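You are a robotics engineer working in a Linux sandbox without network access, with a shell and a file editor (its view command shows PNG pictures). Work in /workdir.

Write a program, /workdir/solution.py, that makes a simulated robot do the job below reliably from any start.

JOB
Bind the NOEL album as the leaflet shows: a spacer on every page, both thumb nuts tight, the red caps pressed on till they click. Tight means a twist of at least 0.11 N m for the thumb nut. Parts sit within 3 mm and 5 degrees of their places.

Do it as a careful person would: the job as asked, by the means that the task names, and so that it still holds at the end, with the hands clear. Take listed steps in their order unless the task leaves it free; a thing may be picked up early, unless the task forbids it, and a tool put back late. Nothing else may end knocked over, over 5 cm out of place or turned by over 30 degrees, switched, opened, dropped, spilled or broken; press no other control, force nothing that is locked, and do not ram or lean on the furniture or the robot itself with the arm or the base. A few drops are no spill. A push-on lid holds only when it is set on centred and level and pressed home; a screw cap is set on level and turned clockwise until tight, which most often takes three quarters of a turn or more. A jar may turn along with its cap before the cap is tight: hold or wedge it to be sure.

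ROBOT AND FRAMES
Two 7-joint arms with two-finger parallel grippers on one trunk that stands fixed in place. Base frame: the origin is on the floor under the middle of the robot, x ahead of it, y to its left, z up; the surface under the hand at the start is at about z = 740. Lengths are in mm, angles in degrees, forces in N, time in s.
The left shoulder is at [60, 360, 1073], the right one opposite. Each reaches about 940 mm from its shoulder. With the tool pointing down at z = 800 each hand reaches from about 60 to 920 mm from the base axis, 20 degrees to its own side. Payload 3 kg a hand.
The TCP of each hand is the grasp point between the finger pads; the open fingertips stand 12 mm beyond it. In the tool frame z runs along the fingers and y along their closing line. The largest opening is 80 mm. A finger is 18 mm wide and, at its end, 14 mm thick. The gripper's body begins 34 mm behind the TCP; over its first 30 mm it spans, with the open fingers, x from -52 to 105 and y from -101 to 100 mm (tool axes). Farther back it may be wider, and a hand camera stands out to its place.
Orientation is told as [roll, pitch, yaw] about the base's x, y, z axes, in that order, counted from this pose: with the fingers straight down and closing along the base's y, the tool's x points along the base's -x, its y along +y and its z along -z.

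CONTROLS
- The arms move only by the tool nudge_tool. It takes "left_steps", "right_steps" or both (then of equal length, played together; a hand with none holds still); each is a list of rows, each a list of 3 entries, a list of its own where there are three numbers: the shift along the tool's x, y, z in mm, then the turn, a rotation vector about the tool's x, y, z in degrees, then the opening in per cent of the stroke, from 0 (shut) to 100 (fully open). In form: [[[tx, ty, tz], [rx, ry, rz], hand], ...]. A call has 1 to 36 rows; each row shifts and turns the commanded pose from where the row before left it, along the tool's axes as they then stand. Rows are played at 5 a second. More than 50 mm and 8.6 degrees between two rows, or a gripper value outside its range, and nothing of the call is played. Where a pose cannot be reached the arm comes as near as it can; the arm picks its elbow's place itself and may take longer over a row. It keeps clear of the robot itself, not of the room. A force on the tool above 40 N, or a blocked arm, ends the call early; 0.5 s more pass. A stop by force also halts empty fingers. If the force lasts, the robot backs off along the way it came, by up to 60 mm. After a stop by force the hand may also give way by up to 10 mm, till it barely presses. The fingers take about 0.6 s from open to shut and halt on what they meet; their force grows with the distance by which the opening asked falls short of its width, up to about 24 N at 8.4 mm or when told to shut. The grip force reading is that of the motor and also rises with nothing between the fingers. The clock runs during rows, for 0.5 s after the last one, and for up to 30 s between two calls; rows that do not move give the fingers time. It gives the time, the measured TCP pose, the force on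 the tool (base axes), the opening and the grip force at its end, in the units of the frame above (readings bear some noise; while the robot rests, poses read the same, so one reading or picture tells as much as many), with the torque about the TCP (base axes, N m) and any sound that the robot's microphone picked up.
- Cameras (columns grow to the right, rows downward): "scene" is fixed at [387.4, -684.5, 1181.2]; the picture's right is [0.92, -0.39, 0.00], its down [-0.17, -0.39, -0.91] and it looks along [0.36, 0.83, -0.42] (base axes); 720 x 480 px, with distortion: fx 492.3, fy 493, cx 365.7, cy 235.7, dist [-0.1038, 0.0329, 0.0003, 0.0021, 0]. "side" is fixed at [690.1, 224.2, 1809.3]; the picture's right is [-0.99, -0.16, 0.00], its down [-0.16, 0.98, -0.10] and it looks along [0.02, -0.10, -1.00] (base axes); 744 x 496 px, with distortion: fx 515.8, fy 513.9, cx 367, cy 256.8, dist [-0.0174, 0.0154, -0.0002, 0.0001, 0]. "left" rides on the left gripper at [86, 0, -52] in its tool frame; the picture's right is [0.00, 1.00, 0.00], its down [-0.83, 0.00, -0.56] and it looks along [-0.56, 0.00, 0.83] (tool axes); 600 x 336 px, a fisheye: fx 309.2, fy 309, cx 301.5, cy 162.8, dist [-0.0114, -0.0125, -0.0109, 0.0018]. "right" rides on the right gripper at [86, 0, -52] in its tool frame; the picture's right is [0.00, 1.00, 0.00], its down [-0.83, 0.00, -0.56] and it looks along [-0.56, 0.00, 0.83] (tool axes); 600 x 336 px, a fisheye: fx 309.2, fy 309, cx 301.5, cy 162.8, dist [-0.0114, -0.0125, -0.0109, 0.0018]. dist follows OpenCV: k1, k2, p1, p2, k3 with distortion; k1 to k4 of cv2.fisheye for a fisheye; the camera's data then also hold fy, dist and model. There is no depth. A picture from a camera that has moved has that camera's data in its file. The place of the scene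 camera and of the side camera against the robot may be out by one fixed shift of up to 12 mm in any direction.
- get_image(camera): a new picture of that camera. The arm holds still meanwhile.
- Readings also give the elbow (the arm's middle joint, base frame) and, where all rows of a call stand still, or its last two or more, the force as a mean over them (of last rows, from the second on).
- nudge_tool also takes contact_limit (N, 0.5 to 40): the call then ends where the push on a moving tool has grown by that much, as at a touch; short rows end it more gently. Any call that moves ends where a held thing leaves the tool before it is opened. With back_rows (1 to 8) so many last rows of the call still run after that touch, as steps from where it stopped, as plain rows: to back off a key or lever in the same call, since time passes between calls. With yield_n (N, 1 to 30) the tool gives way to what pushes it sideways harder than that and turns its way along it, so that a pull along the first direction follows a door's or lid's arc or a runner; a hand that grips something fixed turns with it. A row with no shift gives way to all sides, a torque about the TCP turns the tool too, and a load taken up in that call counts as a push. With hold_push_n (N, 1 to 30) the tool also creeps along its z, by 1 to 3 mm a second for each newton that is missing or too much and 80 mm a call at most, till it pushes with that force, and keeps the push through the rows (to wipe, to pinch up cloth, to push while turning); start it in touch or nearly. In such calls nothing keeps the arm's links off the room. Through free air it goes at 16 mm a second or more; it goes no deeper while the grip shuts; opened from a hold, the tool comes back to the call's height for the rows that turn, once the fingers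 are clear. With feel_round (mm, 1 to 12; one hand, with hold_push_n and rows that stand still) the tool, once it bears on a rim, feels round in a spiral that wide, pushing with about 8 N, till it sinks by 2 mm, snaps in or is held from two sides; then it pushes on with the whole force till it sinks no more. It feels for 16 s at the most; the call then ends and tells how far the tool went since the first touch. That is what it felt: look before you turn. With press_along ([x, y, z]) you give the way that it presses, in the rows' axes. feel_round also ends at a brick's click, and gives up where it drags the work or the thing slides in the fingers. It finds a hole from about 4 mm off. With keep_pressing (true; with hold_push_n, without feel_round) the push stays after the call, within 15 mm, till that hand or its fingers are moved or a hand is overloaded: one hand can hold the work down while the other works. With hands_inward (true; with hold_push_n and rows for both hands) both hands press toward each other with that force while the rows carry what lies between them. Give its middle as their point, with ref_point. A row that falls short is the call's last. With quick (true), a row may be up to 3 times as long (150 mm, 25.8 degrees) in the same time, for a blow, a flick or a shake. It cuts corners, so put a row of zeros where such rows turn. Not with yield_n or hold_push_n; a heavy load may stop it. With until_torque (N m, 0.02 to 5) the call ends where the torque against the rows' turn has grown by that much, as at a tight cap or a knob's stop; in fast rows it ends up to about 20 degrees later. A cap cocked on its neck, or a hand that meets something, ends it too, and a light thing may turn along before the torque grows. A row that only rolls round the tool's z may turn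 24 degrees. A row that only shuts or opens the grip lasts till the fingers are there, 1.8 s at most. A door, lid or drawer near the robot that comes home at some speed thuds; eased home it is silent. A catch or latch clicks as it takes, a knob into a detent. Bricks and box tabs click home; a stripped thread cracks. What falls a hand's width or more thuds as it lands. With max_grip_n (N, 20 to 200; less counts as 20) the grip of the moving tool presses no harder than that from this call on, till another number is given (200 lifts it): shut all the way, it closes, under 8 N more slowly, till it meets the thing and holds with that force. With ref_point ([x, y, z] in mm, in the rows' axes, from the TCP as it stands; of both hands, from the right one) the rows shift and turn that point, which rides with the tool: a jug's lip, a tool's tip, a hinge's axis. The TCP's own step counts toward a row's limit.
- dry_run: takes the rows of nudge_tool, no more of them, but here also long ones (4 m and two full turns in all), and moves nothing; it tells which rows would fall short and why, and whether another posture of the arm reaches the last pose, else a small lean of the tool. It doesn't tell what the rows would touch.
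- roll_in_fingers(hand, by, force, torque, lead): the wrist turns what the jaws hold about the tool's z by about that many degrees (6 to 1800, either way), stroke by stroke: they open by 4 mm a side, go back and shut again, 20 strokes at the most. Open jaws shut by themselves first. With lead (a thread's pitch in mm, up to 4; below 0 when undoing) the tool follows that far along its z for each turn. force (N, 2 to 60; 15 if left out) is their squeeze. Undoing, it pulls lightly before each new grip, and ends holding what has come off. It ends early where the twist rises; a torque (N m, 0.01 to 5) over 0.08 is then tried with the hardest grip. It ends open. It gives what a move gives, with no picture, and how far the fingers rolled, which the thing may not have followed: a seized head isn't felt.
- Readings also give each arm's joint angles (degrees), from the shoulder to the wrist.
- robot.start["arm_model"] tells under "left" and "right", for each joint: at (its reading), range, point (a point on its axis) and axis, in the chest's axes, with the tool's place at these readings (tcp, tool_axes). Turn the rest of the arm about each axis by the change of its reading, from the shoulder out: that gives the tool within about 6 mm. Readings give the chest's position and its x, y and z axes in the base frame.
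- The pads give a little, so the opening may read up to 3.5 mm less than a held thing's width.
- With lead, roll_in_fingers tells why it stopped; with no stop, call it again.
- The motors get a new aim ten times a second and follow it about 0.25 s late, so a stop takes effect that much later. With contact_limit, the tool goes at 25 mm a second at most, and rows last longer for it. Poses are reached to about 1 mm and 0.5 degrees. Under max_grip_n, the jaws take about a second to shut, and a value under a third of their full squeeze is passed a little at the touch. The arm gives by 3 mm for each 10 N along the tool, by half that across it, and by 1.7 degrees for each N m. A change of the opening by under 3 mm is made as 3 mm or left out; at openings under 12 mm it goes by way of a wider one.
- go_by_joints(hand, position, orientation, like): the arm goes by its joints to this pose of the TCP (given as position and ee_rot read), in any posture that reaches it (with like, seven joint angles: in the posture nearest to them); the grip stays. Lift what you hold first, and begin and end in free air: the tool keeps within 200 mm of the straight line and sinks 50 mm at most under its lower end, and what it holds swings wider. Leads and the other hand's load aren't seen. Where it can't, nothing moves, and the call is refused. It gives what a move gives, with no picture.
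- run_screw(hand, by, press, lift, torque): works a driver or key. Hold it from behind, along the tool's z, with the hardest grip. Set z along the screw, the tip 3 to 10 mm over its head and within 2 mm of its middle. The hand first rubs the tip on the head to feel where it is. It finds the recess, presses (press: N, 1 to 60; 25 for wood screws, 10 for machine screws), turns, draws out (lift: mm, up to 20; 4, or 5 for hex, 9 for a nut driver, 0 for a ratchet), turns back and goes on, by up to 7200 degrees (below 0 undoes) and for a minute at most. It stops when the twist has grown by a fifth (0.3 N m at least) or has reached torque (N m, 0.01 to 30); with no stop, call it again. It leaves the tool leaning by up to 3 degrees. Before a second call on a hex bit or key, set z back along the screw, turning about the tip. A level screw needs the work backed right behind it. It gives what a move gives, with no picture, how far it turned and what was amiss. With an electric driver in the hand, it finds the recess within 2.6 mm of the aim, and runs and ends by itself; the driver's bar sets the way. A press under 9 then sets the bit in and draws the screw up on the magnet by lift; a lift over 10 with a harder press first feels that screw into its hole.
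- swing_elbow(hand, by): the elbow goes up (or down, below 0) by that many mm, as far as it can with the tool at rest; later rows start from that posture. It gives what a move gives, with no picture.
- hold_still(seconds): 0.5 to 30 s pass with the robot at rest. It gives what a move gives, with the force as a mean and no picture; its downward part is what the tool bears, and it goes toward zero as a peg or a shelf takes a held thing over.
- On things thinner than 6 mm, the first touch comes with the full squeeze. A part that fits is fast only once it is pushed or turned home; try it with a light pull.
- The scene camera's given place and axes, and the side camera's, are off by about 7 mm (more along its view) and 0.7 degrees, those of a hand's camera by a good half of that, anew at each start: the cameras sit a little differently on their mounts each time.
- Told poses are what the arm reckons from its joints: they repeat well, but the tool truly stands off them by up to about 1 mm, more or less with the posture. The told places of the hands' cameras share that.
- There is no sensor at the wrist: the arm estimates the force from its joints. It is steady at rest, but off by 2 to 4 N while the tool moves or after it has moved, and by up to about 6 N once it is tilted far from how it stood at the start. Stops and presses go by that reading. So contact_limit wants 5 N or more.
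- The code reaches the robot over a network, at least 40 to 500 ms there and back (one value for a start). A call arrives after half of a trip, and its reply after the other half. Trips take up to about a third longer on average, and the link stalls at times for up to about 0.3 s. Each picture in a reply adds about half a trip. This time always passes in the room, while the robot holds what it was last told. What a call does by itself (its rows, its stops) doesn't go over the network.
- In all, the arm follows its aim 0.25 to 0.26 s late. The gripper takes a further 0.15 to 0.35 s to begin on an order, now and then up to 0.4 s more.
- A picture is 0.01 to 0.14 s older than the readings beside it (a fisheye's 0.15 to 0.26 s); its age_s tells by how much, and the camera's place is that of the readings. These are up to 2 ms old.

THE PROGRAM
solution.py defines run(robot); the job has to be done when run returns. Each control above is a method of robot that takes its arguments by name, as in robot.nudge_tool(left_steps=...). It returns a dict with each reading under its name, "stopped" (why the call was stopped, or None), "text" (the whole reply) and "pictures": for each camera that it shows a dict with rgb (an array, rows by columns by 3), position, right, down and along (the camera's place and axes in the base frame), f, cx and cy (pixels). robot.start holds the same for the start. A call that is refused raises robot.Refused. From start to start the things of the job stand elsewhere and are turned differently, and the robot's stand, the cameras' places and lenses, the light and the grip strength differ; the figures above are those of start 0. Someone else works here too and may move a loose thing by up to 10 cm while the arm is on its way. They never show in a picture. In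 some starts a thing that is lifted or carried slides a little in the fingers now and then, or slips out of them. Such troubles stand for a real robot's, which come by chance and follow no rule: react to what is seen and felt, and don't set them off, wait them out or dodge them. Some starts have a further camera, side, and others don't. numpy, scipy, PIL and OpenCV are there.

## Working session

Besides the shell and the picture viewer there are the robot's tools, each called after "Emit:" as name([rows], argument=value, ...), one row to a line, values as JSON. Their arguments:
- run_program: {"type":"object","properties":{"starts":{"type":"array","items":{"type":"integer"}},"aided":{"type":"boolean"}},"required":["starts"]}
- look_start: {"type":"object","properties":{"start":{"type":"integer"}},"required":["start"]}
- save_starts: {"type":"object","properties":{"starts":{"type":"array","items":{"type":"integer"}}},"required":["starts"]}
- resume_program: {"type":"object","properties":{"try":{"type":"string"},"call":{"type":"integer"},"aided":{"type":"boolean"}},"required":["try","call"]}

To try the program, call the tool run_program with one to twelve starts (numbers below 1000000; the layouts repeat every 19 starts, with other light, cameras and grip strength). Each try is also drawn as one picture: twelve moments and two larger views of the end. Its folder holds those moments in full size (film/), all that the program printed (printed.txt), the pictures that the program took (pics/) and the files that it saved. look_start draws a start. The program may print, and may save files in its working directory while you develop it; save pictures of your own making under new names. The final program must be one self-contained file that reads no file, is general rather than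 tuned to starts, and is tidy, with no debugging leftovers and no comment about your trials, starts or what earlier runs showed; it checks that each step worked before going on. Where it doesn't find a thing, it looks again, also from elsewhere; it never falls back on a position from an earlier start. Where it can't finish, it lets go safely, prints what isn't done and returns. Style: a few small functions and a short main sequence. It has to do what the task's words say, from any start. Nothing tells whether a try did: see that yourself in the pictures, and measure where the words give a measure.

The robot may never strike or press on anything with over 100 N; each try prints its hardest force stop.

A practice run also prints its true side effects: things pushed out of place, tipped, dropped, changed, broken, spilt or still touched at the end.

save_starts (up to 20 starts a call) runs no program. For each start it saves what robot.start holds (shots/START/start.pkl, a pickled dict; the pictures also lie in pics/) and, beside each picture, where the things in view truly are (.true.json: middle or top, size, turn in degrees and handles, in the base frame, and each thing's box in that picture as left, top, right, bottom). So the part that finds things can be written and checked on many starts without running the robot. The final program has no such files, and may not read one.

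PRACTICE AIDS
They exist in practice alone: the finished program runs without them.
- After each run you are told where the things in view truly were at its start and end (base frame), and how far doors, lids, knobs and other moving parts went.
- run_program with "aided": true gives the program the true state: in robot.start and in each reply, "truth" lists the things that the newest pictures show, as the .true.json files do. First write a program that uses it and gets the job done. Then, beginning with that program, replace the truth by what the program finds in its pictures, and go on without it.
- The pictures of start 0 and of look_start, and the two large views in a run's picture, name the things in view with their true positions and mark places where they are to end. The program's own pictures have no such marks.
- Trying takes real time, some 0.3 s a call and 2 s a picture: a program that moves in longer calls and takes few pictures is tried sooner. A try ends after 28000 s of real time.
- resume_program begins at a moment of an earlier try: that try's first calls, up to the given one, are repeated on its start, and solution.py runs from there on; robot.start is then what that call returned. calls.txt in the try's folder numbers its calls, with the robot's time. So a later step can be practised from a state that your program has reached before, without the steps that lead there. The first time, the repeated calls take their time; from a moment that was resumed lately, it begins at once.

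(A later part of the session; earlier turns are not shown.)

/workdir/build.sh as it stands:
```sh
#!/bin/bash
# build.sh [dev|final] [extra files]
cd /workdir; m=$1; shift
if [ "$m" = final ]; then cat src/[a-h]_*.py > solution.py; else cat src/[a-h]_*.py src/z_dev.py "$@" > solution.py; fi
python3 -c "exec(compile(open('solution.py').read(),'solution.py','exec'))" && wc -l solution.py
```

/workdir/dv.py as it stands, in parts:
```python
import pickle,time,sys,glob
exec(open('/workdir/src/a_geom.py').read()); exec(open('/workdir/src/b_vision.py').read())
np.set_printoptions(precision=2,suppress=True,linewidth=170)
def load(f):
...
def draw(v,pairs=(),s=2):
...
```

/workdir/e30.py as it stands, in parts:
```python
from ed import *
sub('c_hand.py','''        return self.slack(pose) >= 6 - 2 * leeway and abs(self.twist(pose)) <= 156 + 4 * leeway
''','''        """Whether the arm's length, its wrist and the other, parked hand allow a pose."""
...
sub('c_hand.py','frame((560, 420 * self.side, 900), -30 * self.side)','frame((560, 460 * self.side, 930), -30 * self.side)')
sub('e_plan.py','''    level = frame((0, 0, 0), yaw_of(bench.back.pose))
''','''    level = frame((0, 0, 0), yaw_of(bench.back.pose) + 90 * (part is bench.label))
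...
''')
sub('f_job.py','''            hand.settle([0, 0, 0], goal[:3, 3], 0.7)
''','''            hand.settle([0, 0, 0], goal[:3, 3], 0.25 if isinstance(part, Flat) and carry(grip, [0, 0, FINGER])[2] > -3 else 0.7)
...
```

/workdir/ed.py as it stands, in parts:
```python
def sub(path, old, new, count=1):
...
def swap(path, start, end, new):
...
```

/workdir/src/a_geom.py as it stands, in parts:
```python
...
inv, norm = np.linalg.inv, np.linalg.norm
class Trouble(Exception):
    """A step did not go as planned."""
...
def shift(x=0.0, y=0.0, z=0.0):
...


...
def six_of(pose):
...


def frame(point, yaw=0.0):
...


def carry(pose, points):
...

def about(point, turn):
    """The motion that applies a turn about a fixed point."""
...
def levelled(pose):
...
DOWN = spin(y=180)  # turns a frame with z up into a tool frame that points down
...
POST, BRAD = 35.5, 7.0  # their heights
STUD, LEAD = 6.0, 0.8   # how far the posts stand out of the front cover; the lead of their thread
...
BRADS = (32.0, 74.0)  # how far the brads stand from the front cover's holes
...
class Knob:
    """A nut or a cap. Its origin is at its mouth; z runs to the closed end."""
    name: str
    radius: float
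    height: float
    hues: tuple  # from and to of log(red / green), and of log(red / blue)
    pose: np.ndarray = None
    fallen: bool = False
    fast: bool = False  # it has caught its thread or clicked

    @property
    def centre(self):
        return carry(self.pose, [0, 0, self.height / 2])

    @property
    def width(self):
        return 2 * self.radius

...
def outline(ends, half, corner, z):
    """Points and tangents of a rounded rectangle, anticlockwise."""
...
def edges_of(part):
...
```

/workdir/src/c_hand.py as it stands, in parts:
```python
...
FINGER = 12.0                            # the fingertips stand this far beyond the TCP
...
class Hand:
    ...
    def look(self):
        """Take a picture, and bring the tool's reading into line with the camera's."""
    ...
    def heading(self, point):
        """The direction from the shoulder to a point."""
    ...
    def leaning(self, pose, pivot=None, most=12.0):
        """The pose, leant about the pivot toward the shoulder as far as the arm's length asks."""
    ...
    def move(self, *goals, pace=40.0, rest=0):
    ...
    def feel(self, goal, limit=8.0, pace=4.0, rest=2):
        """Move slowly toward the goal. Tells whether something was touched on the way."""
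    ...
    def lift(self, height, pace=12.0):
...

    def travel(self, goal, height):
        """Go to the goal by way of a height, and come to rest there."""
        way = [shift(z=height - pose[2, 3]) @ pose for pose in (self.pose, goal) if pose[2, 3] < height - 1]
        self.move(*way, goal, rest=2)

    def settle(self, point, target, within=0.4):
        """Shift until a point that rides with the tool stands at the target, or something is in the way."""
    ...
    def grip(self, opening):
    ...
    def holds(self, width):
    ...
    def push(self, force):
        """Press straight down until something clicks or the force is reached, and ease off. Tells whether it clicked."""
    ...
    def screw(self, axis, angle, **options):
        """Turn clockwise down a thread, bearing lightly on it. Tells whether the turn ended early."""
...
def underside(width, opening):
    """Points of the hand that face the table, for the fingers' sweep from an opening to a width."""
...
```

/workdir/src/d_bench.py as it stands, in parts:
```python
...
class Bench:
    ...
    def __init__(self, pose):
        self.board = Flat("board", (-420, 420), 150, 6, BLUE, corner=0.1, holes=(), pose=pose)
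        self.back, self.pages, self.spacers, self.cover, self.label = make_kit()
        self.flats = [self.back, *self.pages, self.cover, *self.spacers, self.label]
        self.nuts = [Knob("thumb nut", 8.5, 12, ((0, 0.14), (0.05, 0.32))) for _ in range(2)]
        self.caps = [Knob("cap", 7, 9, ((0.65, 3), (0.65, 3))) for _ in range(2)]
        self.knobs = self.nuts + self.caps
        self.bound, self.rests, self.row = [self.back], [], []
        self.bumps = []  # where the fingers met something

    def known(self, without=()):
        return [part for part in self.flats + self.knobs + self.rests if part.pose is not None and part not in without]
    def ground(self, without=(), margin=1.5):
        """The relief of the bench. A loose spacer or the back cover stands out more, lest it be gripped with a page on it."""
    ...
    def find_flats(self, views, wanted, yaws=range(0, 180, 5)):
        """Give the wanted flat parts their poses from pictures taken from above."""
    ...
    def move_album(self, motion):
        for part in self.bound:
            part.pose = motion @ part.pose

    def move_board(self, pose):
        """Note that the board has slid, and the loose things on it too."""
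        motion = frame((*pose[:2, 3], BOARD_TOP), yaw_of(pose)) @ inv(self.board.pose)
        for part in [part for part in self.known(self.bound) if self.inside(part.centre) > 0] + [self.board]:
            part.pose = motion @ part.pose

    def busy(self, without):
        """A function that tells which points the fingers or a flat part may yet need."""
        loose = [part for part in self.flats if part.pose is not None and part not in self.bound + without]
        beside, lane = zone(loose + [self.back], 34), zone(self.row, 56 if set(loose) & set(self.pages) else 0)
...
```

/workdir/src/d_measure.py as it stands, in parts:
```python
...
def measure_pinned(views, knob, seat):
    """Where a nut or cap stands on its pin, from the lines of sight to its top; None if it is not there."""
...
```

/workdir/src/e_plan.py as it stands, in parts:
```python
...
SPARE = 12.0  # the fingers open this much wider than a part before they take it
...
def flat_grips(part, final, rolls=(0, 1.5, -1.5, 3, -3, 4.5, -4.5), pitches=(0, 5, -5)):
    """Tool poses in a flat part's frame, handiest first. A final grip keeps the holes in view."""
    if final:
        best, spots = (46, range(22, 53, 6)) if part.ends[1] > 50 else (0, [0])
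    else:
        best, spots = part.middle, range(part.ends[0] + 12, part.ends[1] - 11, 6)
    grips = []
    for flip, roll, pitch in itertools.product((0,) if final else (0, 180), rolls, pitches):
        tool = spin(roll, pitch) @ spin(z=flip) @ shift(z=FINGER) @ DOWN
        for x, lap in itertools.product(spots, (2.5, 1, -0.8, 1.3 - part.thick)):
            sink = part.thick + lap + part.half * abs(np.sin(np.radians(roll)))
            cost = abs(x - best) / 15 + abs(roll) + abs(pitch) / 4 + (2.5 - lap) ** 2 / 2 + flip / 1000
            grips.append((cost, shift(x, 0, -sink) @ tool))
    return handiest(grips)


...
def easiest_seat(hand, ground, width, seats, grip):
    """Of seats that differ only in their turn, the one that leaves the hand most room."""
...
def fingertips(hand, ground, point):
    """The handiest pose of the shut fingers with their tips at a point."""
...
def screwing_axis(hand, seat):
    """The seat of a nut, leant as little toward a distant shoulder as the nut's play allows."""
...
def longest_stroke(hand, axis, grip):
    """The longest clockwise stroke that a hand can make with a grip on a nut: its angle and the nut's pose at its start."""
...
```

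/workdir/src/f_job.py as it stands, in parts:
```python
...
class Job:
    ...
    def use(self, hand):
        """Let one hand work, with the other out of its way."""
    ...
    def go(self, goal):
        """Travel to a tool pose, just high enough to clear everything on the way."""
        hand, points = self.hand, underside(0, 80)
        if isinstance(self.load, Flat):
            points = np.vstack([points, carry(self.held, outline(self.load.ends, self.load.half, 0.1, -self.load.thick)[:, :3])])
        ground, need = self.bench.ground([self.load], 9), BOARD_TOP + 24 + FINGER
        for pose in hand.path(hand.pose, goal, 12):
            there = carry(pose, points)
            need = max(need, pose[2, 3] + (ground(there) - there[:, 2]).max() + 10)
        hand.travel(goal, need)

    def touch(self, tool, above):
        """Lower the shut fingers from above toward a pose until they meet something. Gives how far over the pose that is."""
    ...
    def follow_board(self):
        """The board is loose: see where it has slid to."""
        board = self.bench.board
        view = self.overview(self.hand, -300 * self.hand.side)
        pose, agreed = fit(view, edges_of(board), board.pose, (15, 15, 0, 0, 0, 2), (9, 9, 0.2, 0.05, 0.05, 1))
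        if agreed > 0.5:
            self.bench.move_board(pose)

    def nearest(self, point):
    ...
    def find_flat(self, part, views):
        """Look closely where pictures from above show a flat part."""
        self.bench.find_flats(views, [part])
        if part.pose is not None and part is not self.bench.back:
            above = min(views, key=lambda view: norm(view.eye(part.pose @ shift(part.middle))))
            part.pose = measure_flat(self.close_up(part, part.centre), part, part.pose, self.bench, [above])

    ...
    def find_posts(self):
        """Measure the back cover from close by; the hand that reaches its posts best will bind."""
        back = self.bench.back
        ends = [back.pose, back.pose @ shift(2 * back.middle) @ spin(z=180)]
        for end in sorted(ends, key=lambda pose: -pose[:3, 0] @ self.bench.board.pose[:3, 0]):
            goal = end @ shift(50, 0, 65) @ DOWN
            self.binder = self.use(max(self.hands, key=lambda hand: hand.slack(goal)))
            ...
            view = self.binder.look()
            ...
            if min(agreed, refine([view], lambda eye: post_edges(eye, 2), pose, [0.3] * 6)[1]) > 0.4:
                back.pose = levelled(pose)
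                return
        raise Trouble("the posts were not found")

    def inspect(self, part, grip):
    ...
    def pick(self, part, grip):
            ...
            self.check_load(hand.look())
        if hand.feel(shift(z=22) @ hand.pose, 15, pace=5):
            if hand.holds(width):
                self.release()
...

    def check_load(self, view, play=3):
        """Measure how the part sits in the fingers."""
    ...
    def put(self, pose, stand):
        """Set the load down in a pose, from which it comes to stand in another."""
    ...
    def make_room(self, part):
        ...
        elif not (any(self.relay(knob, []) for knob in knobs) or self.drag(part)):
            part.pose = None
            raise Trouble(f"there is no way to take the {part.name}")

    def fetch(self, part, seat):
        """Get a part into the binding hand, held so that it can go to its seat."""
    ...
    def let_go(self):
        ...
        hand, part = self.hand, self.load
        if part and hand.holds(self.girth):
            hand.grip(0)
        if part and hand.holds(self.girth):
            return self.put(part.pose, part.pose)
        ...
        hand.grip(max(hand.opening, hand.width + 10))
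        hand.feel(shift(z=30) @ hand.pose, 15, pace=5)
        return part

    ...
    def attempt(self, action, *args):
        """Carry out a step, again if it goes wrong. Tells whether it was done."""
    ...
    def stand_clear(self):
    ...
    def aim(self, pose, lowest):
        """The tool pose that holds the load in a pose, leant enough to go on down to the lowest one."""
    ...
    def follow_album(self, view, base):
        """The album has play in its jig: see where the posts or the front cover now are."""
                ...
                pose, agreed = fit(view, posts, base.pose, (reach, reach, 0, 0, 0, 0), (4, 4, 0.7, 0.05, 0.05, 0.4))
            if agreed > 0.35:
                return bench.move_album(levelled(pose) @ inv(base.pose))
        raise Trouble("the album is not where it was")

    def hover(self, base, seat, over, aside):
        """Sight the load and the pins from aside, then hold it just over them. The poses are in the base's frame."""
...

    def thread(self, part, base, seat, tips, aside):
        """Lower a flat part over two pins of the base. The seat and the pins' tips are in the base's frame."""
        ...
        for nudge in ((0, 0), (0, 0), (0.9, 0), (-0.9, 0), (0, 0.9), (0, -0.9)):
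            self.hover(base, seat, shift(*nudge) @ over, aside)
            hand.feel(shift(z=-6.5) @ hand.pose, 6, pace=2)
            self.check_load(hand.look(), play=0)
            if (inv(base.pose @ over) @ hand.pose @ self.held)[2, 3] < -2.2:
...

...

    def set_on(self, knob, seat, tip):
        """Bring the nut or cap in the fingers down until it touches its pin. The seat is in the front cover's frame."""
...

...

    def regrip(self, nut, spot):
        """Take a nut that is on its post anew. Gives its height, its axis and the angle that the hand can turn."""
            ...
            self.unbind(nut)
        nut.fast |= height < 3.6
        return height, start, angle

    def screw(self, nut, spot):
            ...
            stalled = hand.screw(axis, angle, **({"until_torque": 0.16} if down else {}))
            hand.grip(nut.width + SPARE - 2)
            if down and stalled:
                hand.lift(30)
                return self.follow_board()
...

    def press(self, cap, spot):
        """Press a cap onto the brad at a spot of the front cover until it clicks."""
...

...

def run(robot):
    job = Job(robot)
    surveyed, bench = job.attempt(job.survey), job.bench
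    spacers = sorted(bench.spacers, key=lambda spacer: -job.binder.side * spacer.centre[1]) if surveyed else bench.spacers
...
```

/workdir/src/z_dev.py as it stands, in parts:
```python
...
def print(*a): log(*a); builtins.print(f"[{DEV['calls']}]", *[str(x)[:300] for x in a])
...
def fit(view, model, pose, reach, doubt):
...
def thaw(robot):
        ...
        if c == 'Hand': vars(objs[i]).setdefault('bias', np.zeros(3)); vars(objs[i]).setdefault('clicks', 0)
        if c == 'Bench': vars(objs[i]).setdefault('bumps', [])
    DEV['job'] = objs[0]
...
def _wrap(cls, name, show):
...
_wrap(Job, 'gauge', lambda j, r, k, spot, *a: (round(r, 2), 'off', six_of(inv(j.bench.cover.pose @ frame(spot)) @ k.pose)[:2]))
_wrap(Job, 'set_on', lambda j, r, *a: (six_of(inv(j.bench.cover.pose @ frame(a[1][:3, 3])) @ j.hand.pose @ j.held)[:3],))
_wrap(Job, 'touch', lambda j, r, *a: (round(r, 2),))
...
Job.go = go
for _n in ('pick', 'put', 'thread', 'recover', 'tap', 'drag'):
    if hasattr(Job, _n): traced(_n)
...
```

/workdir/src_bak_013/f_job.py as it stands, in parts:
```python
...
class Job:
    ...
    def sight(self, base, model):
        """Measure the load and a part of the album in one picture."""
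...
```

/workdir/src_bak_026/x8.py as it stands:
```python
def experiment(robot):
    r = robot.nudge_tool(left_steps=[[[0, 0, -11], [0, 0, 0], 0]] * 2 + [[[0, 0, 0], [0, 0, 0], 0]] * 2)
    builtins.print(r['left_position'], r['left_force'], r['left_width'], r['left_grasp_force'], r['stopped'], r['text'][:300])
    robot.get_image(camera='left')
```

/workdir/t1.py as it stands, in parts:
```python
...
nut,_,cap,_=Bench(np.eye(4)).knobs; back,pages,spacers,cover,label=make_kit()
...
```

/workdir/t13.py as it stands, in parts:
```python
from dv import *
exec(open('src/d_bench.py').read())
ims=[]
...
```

```bash
cd /workdir && cp -r src src_bak_033 && cat > e34.py <<'EOF'
from ed import *
# hand
sub('c_hand.py', '''    def travel(self, goal, height):''', '''    def draw(self, height):
        """Rise gently. Tells whether that went freely."""
        return not self.feel(shift(z=height) @ self.pose, 15, pace=5)

    def travel(self, goal, height):''')
# parts
sub('a_geom.py', "    fast: bool = False  # it has caught its thread or clicked\n", "    clicked: bool = False\n")
# plan
sub('e_plan.py', "(2.5 - lap) ** 2 / 2", "(min(2.5, part.thick - 1) - lap) ** 2 / 2")
# bench
sub('d_bench.py', '''        self.bumps = []  # where the fingers met something
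''', '''        self.bumps = []  # where the fingers met something
        self.jig = None  # the back cover's pose on the board
''')
sub('d_bench.py', '''        """Note that the board has slid, and the loose things on it too."""''', '''        """Note that the board has slid, and the things on it too."""''')
sub('d_bench.py', '''            part.pose = motion @ part.pose

    def busy(''', '''            part.pose = motion @ part.pose
        if self.jig is not None and norm((self.board.pose @ self.jig - self.back.pose)[:2, 3]) > 6:
            self.move_album(self.board.pose @ self.jig @ inv(self.back.pose))

    def forget(self, point):
        """The loose flat parts near a point may have been pushed about."""
        for part in self.known(self.bound + self.knobs + self.rests):
            if norm(part.centre - point) < 70:
                part.pose, part.fallen = None, True

    def busy(''')
# job
sub('f_job.py', '''        """Travel to a tool pose, just high enough to clear everything on the way."""
        hand, points = self.hand, underside(0, 80)
        if isinstance(self.load, Flat):
            points = np.vstack([points, carry(self.held, outline(self.load.ends, self.load.half, 0.1, -self.load.thick)[:, :3])])
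''', '''        """Travel to a tool pose, high enough to clear everything on the way, also if a flat load droops."""
        hand, points = self.hand, underside(0, 80)
        if isinstance(self.load, Flat):
            rim = carry(self.held, outline(self.load.ends, self.load.half, 0.1, -self.load.thick)[:, :3])
            points = np.vstack([points, rim + np.abs(rim[:, :1]) * [0, 0, 0.15]])
''')
sub('f_job.py', '''        pose, agreed = fit(view, edges_of(board), board.pose, (15, 15, 0, 0, 0, 2), (9, 9, 0.2, 0.05, 0.05, 1))
        if agreed > 0.5:
            self.bench.move_board(pose)
''', '''        for reach, turn, enough in ((15, 2, 0.9), (70, 5, 0.5)):
            pose, agreed = fit(view, edges_of(board), board.pose, (reach, reach, 0, 0, 0, turn), (9, 9, 0.2, 0.05, 0.05, 1))
            if agreed > enough:
                return self.bench.move_board(pose)
''')
sub('f_job.py', '''        self.bench.find_flats(views, [part])
''', '''        self.bench.find_flats(views, [part] + [other for other in self.bench.flats if other.pose is None])
''')
sub('f_job.py', '''                back.pose = levelled(pose)
                return
''', '''                back.pose = levelled(pose)
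                self.bench.jig = inv(self.bench.board.pose) @ back.pose
                return
''')
sub('f_job.py', "        if hand.feel(shift(z=22) @ hand.pose, 15, pace=5):\n", "        if not hand.draw(22):\n")
sub('f_job.py', '''            part.pose = None
            raise Trouble(f"there is no way''', '''            bench.forget(part.centre)
            part.pose = None
            raise Trouble(f"there is no way''')
sub('f_job.py', '''        if part and hand.holds(self.girth):
            return self.put(part.pose, part.pose)
''', '''        if part and hand.holds(self.girth) and hand.draw(30):
            return self.put(part.pose, part.pose)
''')
sub('f_job.py', "        hand.feel(shift(z=30) @ hand.pose, 15, pace=5)\n", "        hand.draw(30)\n")
sub('f_job.py', "            if agreed > 0.35:\n                return bench.move_album", "            if agreed > (0.35 if base is bench.cover else 0.45):\n                return bench.move_album")
swap('f_job.py', '    def hover(self', '    def thread(self', '''    def sight(self, base, seat, pose):
        """Hold the load in a pose beside its pins and see where both are. The poses are in the base's frame."""
        self.go(self.aim(base.pose @ pose, base.pose @ seat))
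        view = self.hand.look()
        self.check_load(view)
        self.follow_album(view, base)

    def approach(self, base, seat, over, depth):
        """Bring the load just over its pins, and lower it until it meets something or is that deep on them."""
        hand, goal = self.hand, self.aim(base.pose @ shift(z=2.5) @ over, base.pose @ seat)
        hand.move(goal, pace=12, rest=2)
        hand.settle(self.held[:3, 3], (goal @ self.held)[:3, 3])
        hand.feel(shift(z=-2.5 - depth) @ hand.pose, *((6, 2) if isinstance(self.load, Flat) else (5, 1.5)))

''')
sub('f_job.py', '''            self.hover(base, seat, shift(*nudge) @ over, aside)
            hand.feel(shift(z=-6.5) @ hand.pose, 6, pace=2)
''', '''            self.sight(base, seat, shift(*aside) @ over)
            self.approach(base, seat, shift(*nudge) @ over, 4)
''')
swap('f_job.py', '    def set_on(self', '    def regrip(self', '''    def line_up(self, knob, seat, tip):
        """Hold a nut or cap beside its pin and check both. Gives its pose on the pin's tip, in the front cover's frame."""
        held, over = self.held, shift(z=tip - seat[2, 3]) @ seat
        self.sight(self.bench.cover, seat, shift(*-22 * (seat @ inv(held))[:2, 0], 12) @ over)
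        if (self.held - held)[0, 3] > 0.9:  # to the camera, sliding down looks like a shift along the tool's x
            raise Trouble(f"the {knob.name} slid in the fingers")
        return over

    def leave(self, knob):
        """Let go of a nut or cap that is now part of the album."""
        knob.pose, self.load = levelled(self.hand.pose @ self.held), None
        self.bench.bound.append(knob)
        self.hand.grip(knob.width + SPARE - 2)

    def unbind(self, knob):
        self.bench.bound.remove(knob)
        knob.fallen, knob.clicked = True, False
        raise Trouble(f"the {knob.name} is not on its pin")

    def gauge(self, knob, spot, views=()):
        """Look at a nut or cap on the pin at a spot of the front cover. Gives how high it stands over its seat."""
        bench, hand = self.bench, self.use(self.binder)
        if norm((hand.pose - knob.pose)[:3, 3]) > 50:
            hand.opening = 30
            self.go(hand.leaning(bench.cover.pose @ frame(spot) @ shift(z=45) @ DOWN))
        views = [*views, hand.look()]
        self.follow_album(views[-1], bench.cover)
        seat = bench.cover.pose @ frame(spot)
        pose = measure_pinned(views, knob, seat)
        knob.pose = knob.pose if pose is None else pose
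        return knob.pose[2, 3] - seat[2, 3]

    def start_nut(self, nut, spot):
        """Set a thumb nut on the post at a spot of the front cover and give it its first turn."""
        hand, cover = self.binder, self.bench.cover
        axis = screwing_axis(hand, cover.pose @ frame(spot))
        self.fetch(nut, axis)
        angle, start = longest_stroke(hand, axis, inv(self.held))
        seat = inv(cover.pose) @ start
        over = self.line_up(nut, seat, STUD)
        try:
            self.approach(cover, seat, over, 5.5)
            hand.screw(cover.pose @ seat, angle)
        finally:  # it may have caught the thread, and would take the album along
            self.leave(nut)

''')
sub('f_job.py', '''        nut.fast |= height < 3.6
''', '')
sub('f_job.py', '''            hand.grip(nut.width + SPARE - 2)
            if down and stalled:''', '''            hand.grip(nut.width + SPARE - 2)
            nut.pose = shift(z=-np.clip(heights[turned], 0, LEAD * angle / 360)) @ nut.pose
            if down and stalled:''')
swap('f_job.py', '    def press(self', '\n\ndef run(robot)', '''    def start_cap(self, cap, spot):
        """Set a cap on the brad at a spot of the front cover and press it with the fingers that hold it."""
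        hand, cover = self.binder, self.bench.cover
        self.fetch(cap, cover.pose @ frame(spot))
        seats = [cover.pose @ frame(spot, yaw) for yaw in range(0, 360, 10)]
        seat = inv(cover.pose) @ easiest_seat(hand, self.bench.ground([cap]), cap.width, seats, inv(self.held))
        self.approach(cover, seat, self.line_up(cap, seat, BRAD), 5.5)
        cap.clicked = hand.push(28)
        if not cap.clicked and (inv(cover.pose) @ hand.pose @ self.held)[2, 3] > BRAD - 0.3:
            raise Trouble("the cap did not go onto its brad")
        self.leave(cap)
        hand.lift(20)

    def centre(self, cap, seat):
        """Close the fingers round a cap from two sides, which brings it right over its brad."""
        hand, tips = self.hand, carry(seat, [0, 0, 4.5])
        for turn in (0, -90 * hand.side):
            tool = hand.leaning(frame(tips, hand.heading(tips) + turn) @ shift(z=FINGER) @ DOWN, tips)
            self.go(shift(z=14) @ tool)
            found = not hand.feel(tool)
            if found:
                hand.grip(0)
                found = hand.holds(cap.width)
            hand.grip(30)
            if not found:
                self.unbind(cap)

    def tap(self, cap, seat):
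        """Press on the top of a cap with the fingers shut."""
        hand, loose = self.hand, seat @ shift(z=2.5)
        self.touch(fingertips(hand, self.bench.ground(), carry(loose, [0, 0, cap.height])), 5)
        cap.clicked |= hand.push(30)
        cap.pose = seat if cap.clicked else loose
        hand.lift(12)
        hand.grip(30)

    def press(self, cap, spot):
        """Press a cap onto the brad at a spot of the front cover until it clicks."""
        if cap not in self.bench.bound:
            self.start_cap(cap, spot)
        for taps in range(4):
            if self.gauge(cap, spot) < (1.8 if cap.clicked else 0.9) and (cap.clicked or taps > 1):
                return
            self.hand.grip(30)
            self.centre(cap, self.bench.cover.pose @ frame(spot))
            self.tap(cap, self.bench.cover.pose @ frame(spot))
        raise Trouble("the cap does not click home")
''')
sub('z_dev.py', "_wrap(Job, 'set_on', lambda j, r, *a: (six_of(inv(j.bench.cover.pose @ frame(a[1][:3, 3])) @ j.hand.pose @ j.held)[:3],))",
 "_wrap(Job, 'approach', lambda j, r, base, seat, over, d: (six_of(inv(base.pose @ frame(over[:3, 3])) @ j.hand.pose @ j.held)[:3],))")
sub('z_dev.py', "'tap', 'drag')", "'tap', 'drag', 'centre')")
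sub('z_dev.py', "vars(objs[i]).setdefault('bumps', [])", "vars(objs[i]).setdefault('bumps', []); vars(objs[i]).setdefault('jig', None)\n        if c == 'Knob': vars(objs[i]).setdefault('clicked', False)")
EOF
python3 e34.py && ./build.sh dev && grep -n "fast" src/[a-f]_*.py; grep -h "follow_board \[" runs/029_*/log.txt | grep "#" | awk '{print $NF}' | sort | uniq -c | head -30; ls runs/029_start76/state_*
```

```text
1962 solution.py
      1 0.85
      1 0.9
      1 0.91
      4 0.93
      7 0.94
      8 0.95
     18 0.96
      6 0.97
      1 0.98
runs/029_start76/state_0.pkl
runs/029_start76/state_1047.pkl
runs/029_start76/state_112.pkl
runs/029_start76/state_1181.pkl
runs/029_start76/state_1229.pkl
runs/029_start76/state_1277.pkl
runs/029_start76/state_133.pkl
runs/029_start76/state_1385.pkl
runs/029_start76/state_1457.pkl
runs/029_start76/state_156.pkl
runs/029_start76/state_176.pkl
runs/029_start76/state_193.pkl
runs/029_start76/state_227.pkl
runs/029_start76/state_244.pkl
runs/029_start76/state_261.pkl
runs/029_start76/state_313.pkl
runs/029_start76/state_45.pkl
runs/029_start76/state_450.pkl
runs/029_start76/state_591.pkl
runs/029_start76/state_607.pkl
runs/029_start76/state_63.pkl
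runs/029_start76/state_649.pkl
runs/029_start76/state_684.pkl
runs/029_start76/state_738.pkl
runs/029_start76/state_81.pkl
runs/029_start76/state_821.pkl
runs/029_start76/state_997.pkl
```

```bash
cd /workdir && grep -n "press cap\|Mishap\|set_on\|gauge\|push \[" runs/029_start76/log.txt | tail -40 | cut -c1-170; cat src/x7.py src/x8.py
```

```text
195:[441]   gauge -0.87 off [0.64 0.49]
213:[477]   set_on [-0.48  0.43  3.98]
216:[484]   gauge 3.33 off [0.06 0.02]
219:[496]   gauge 2.74 off [0.02 0.45]
222:[508]   gauge 2.26 off [0.41 0.79]
225:[517]   gauge 1.52 off [-0.07  0.51]
228:[529]   gauge 0.97 off [0.12 0.39]
231:[541]   gauge 0.39 off [0.09 0.4 ]
234:[550]   gauge -0.25 off [-0.    0.22]
237:[561]   gauge -0.96 off [-0.4   0.28]
240:[570]   gauge -0.82 off [-0.3   0.25]
243:[581]   gauge -0.81 off [-0.43  0.14]
257:[607] press cap left t=1160.7 real=1937
265:[620]   set_on [-0.22 -0.24  4.67]
281:[635]   push [807.3  205.3  792.39] F [-1.8  1.2  2.8] clicks 0
283:[638]   gauge 1.44 off [-0.08  0.09]
294:[646]   push [808.5  204.2  801.79] F [-0.2  0.2  3.5] clicks 1
296:[649]   gauge 0.35 off [-0.08  0.12]
297:[649] press cap left t=1217.4 real=2069
305:[663]   set_on [0.18 0.25 4.13]
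317:[674]   push [805.84 161.94 798.49] F [ 0.8 -0.2  2.7] clicks 1
320:[680] Mishap: the cap is not on its pin
324:[684] press cap left t=1266.2 real=2142
331:[734] Mishap: the cap was not found
335:[738] press cap left t=1430.4 real=2266
346:[817] Mishap: the cap was not found
350:[821] press cap left t=1687.0 real=2450
377:[993] Mishap: the cap was not found
381:[997] press cap left t=2233.7 real=2859
388:[1043] Mishap: the cap was not found
392:[1047] press cap left t=2385.1 real=2989
416:[1177] Mishap: the cap was not found
420:[1181] press cap left t=2798.6 real=3315
426:[1225] Mishap: the cap was not found
430:[1229] press cap left t=2946.7 real=3427
436:[1273] Mishap: the cap was not found
440:[1277] press cap left t=3091.4 real=3541
457:[1381] Mishap: the cap was not found
461:[1385] press cap left t=3426.5 real=3814
473:[1454] Mishap: the cap was not found
def experiment(robot):
    print(robot.start['text'][:1500].replace('\n',' | ')[:290])
    r=robot.nudge_tool(right_steps=[[[0,0,-11],[0,0,0],0],[[0,0,-11],[0,0,0],0],[[0,0,0],[0,0,0],0],[[0,0,0],[0,0,0],0]])
    builtins.print(r['text'][:1500])
def experiment(robot):
    def show(tag):
        r = robot.get_image(camera='scene')
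        r2 = robot.hold_still(seconds=0.5)
        builtins.print(str(tag)[:70], r2['right_position'], r2['right_force'], r2['right_width'], r2['right_grasp_force'], [(x['centre'], x['tilt'], x['foot_top_z']) for x in r['truth'] + r2.get('truth', []) if x.get('size', [0])[0] == 196][:1])
    for i in range(7):
        r = robot.nudge_tool(right_steps=[[[0, 0, -3 - i], [0, 0, 0], 0]] + [[[0, 0, 0], [0, 0, 0], 0]] * 2)
        show(r['stopped'])
    r = robot.nudge_tool(right_steps=[[[0, 30, 0], [0, 0, 0], 0]] * 3 + [[[0, 0, 0], [0, 0, 0], 0]] * 2)
    show('moved')
```

```bash
cd /workdir && python3 states.py 029_start76:684 && cat > src/x9.py <<'EOF'
def experiment(robot):
    job = thaw(robot); b = job.bench; cap = b.caps[1]
    b.bound.append(cap); cap.fallen = False
    print(job.attempt(job.press, cap, (BRADS[1], 0, 2)))
    job.stand_clear()
EOF
./build.sh dev src/y_states.py src/x9.py
```

```text
1968 solution.py
```

Emit:
resume_program(try="029_start76", call=684)

```text
start 76: the program ran to its end; ended at 1311 s after 25 calls; force stops 0; side effects: none; picture: runs/034_start76/film.png
truly, at the start (base frame, mm): album page middle [840.0, 420.0, 756.0], turned -90.0 degrees; spacer strip middle [680.0, 225.0, 755.0], turned -90.0 degrees; album page middle [840.0, -140.0, 756.0], turned -90.0 degrees; spacer strip middle [680.0, 165.0, 755.0], turned -90.0 degrees; album page middle [750.0, 405.0, 756.0], turned -90.0 degrees; spacer strip middle [680.0, 105.0, 755.0], turned -90.0 degrees; album page middle [750.0, -125.0, 756.0], turned -90.0 degrees; spacer strip middle [680.0, 45.0, 755.0], turned -90.0 degrees; plaid front cover middle [655.0, 385.0, 758.0], turned -90.0 degrees; label plate middle [655.0, -70.0, 754.0],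 turned -90.0 degrees; thumb nut middle [692.0, -297.0, 748.0], turned 28.0 degrees; brad cap middle [575.0, -187.0, 744.0], turned 163.0 degrees; thumb nut middle [579.0, -289.0, 746.0], turned -10.0 degrees; brad cap middle [724.0, -5.0, 750.0], turned -113.0 degrees; project board middle [750.0, 135.0, 746.0], turned -90.0 degrees; album back cover middle [810.0, 135.0, 765.0], turned -90.0 degrees
truly, at the end (base frame, mm): album page middle [810.0, 135.0, 752.0], turned -90.0 degrees; spacer strip middle [809.0, 237.0, 753.0], turned -90.0 degrees; album page middle [810.0, 151.0, 759.0], turned -90.0 degrees; spacer strip middle [810.0, 237.0, 760.0], turned -90.0 degrees; album page middle [809.0, 167.0, 765.0], turned -90.0 degrees; spacer strip middle [809.0, 237.0, 766.0], turned -90.0 degrees; album page middle [810.0, 183.0, 771.0], turned -90.0 degrees; spacer strip middle [809.0, 237.0, 773.0], turned -91.0 degrees; plaid front cover middle [808.0, 199.0, 780.0], turned -91.0 degrees; label plate middle [808.0, 184.0, 779.0], turned -91.0 degrees; thumb nut middle [788.0, 236.0, 784.0], turned 121.0 degrees; brad cap middle [808.0, 205.0, 785.0], turned 105.0 degrees; thumb nut middle [830.0, 237.0, 784.0], turned 49.0 degrees; brad cap middle [807.0, 163.0, 785.0], turned -168.0 degrees; tea towel middle [922.0, -445.0, 761.0], its own corners [[1003.0, -554.0, 748.0], [925.0, -531.0, 748.0], [803.0, -363.0, 741.0], [987.0, -478.0, 773.0]], 20% lying open; project board middle [749.0, 132.0, 746.0], turned -90.0 degrees
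[706] True
```

```bash
cd /workdir && cut -c1-170 runs/034_start76/log.txt; cat > src/x10.py <<'EOF'
EOF
./build.sh dev
```

```text
[684] thaw runs/029_start76/state_684.pkl ['stopped', 'text', 'time', 'left_position', 'left_ee_rot']
[684] press cap left t=None real=1831
[686]   #167 trace [-0.32  1.1   0.   -0.3 ] 0.57
[686]   gauge 3.83 off [-0.06 -0.17]
[687] centre cap left 
[695] tap cap left 
[697]   stop stopped in row 6 (left hand): the force on the tool changed by as much as was asked; the commanded pose now li
[697]   touch -0.7
[698]     pushing [807.94 162.71 802.84] [-0.4 -0.9  3.7]
[699]     pushing [807.84 162.31 802.74] [-0.5 -0.9  6.6]
[700]     pushing [807.54 162.41 802.64] [ 1.1 -1.1  9.1]
[701]     pushing [807.54 162.41 802.44] [-0.1 -0.6 12.2]
[702]   SOUND heard: snap
[702]     pushing [807.44 162.61 801.44] [ 2.1 -2.2 13.8]
[703]     pushing [808.54 162.51 801.64] [-2.9  0.   3.2]
[703]   push [808.54 162.51 801.64] F [-2.9  0.   3.2] clicks 2
[706]   #168 trace [-0.61 -0.61  0.    0.3 ] 0.6
[706]   gauge 0.09 off [-0.05  0.08]
[706] True
[709] END 1311.3 1885
1962 solution.py
```

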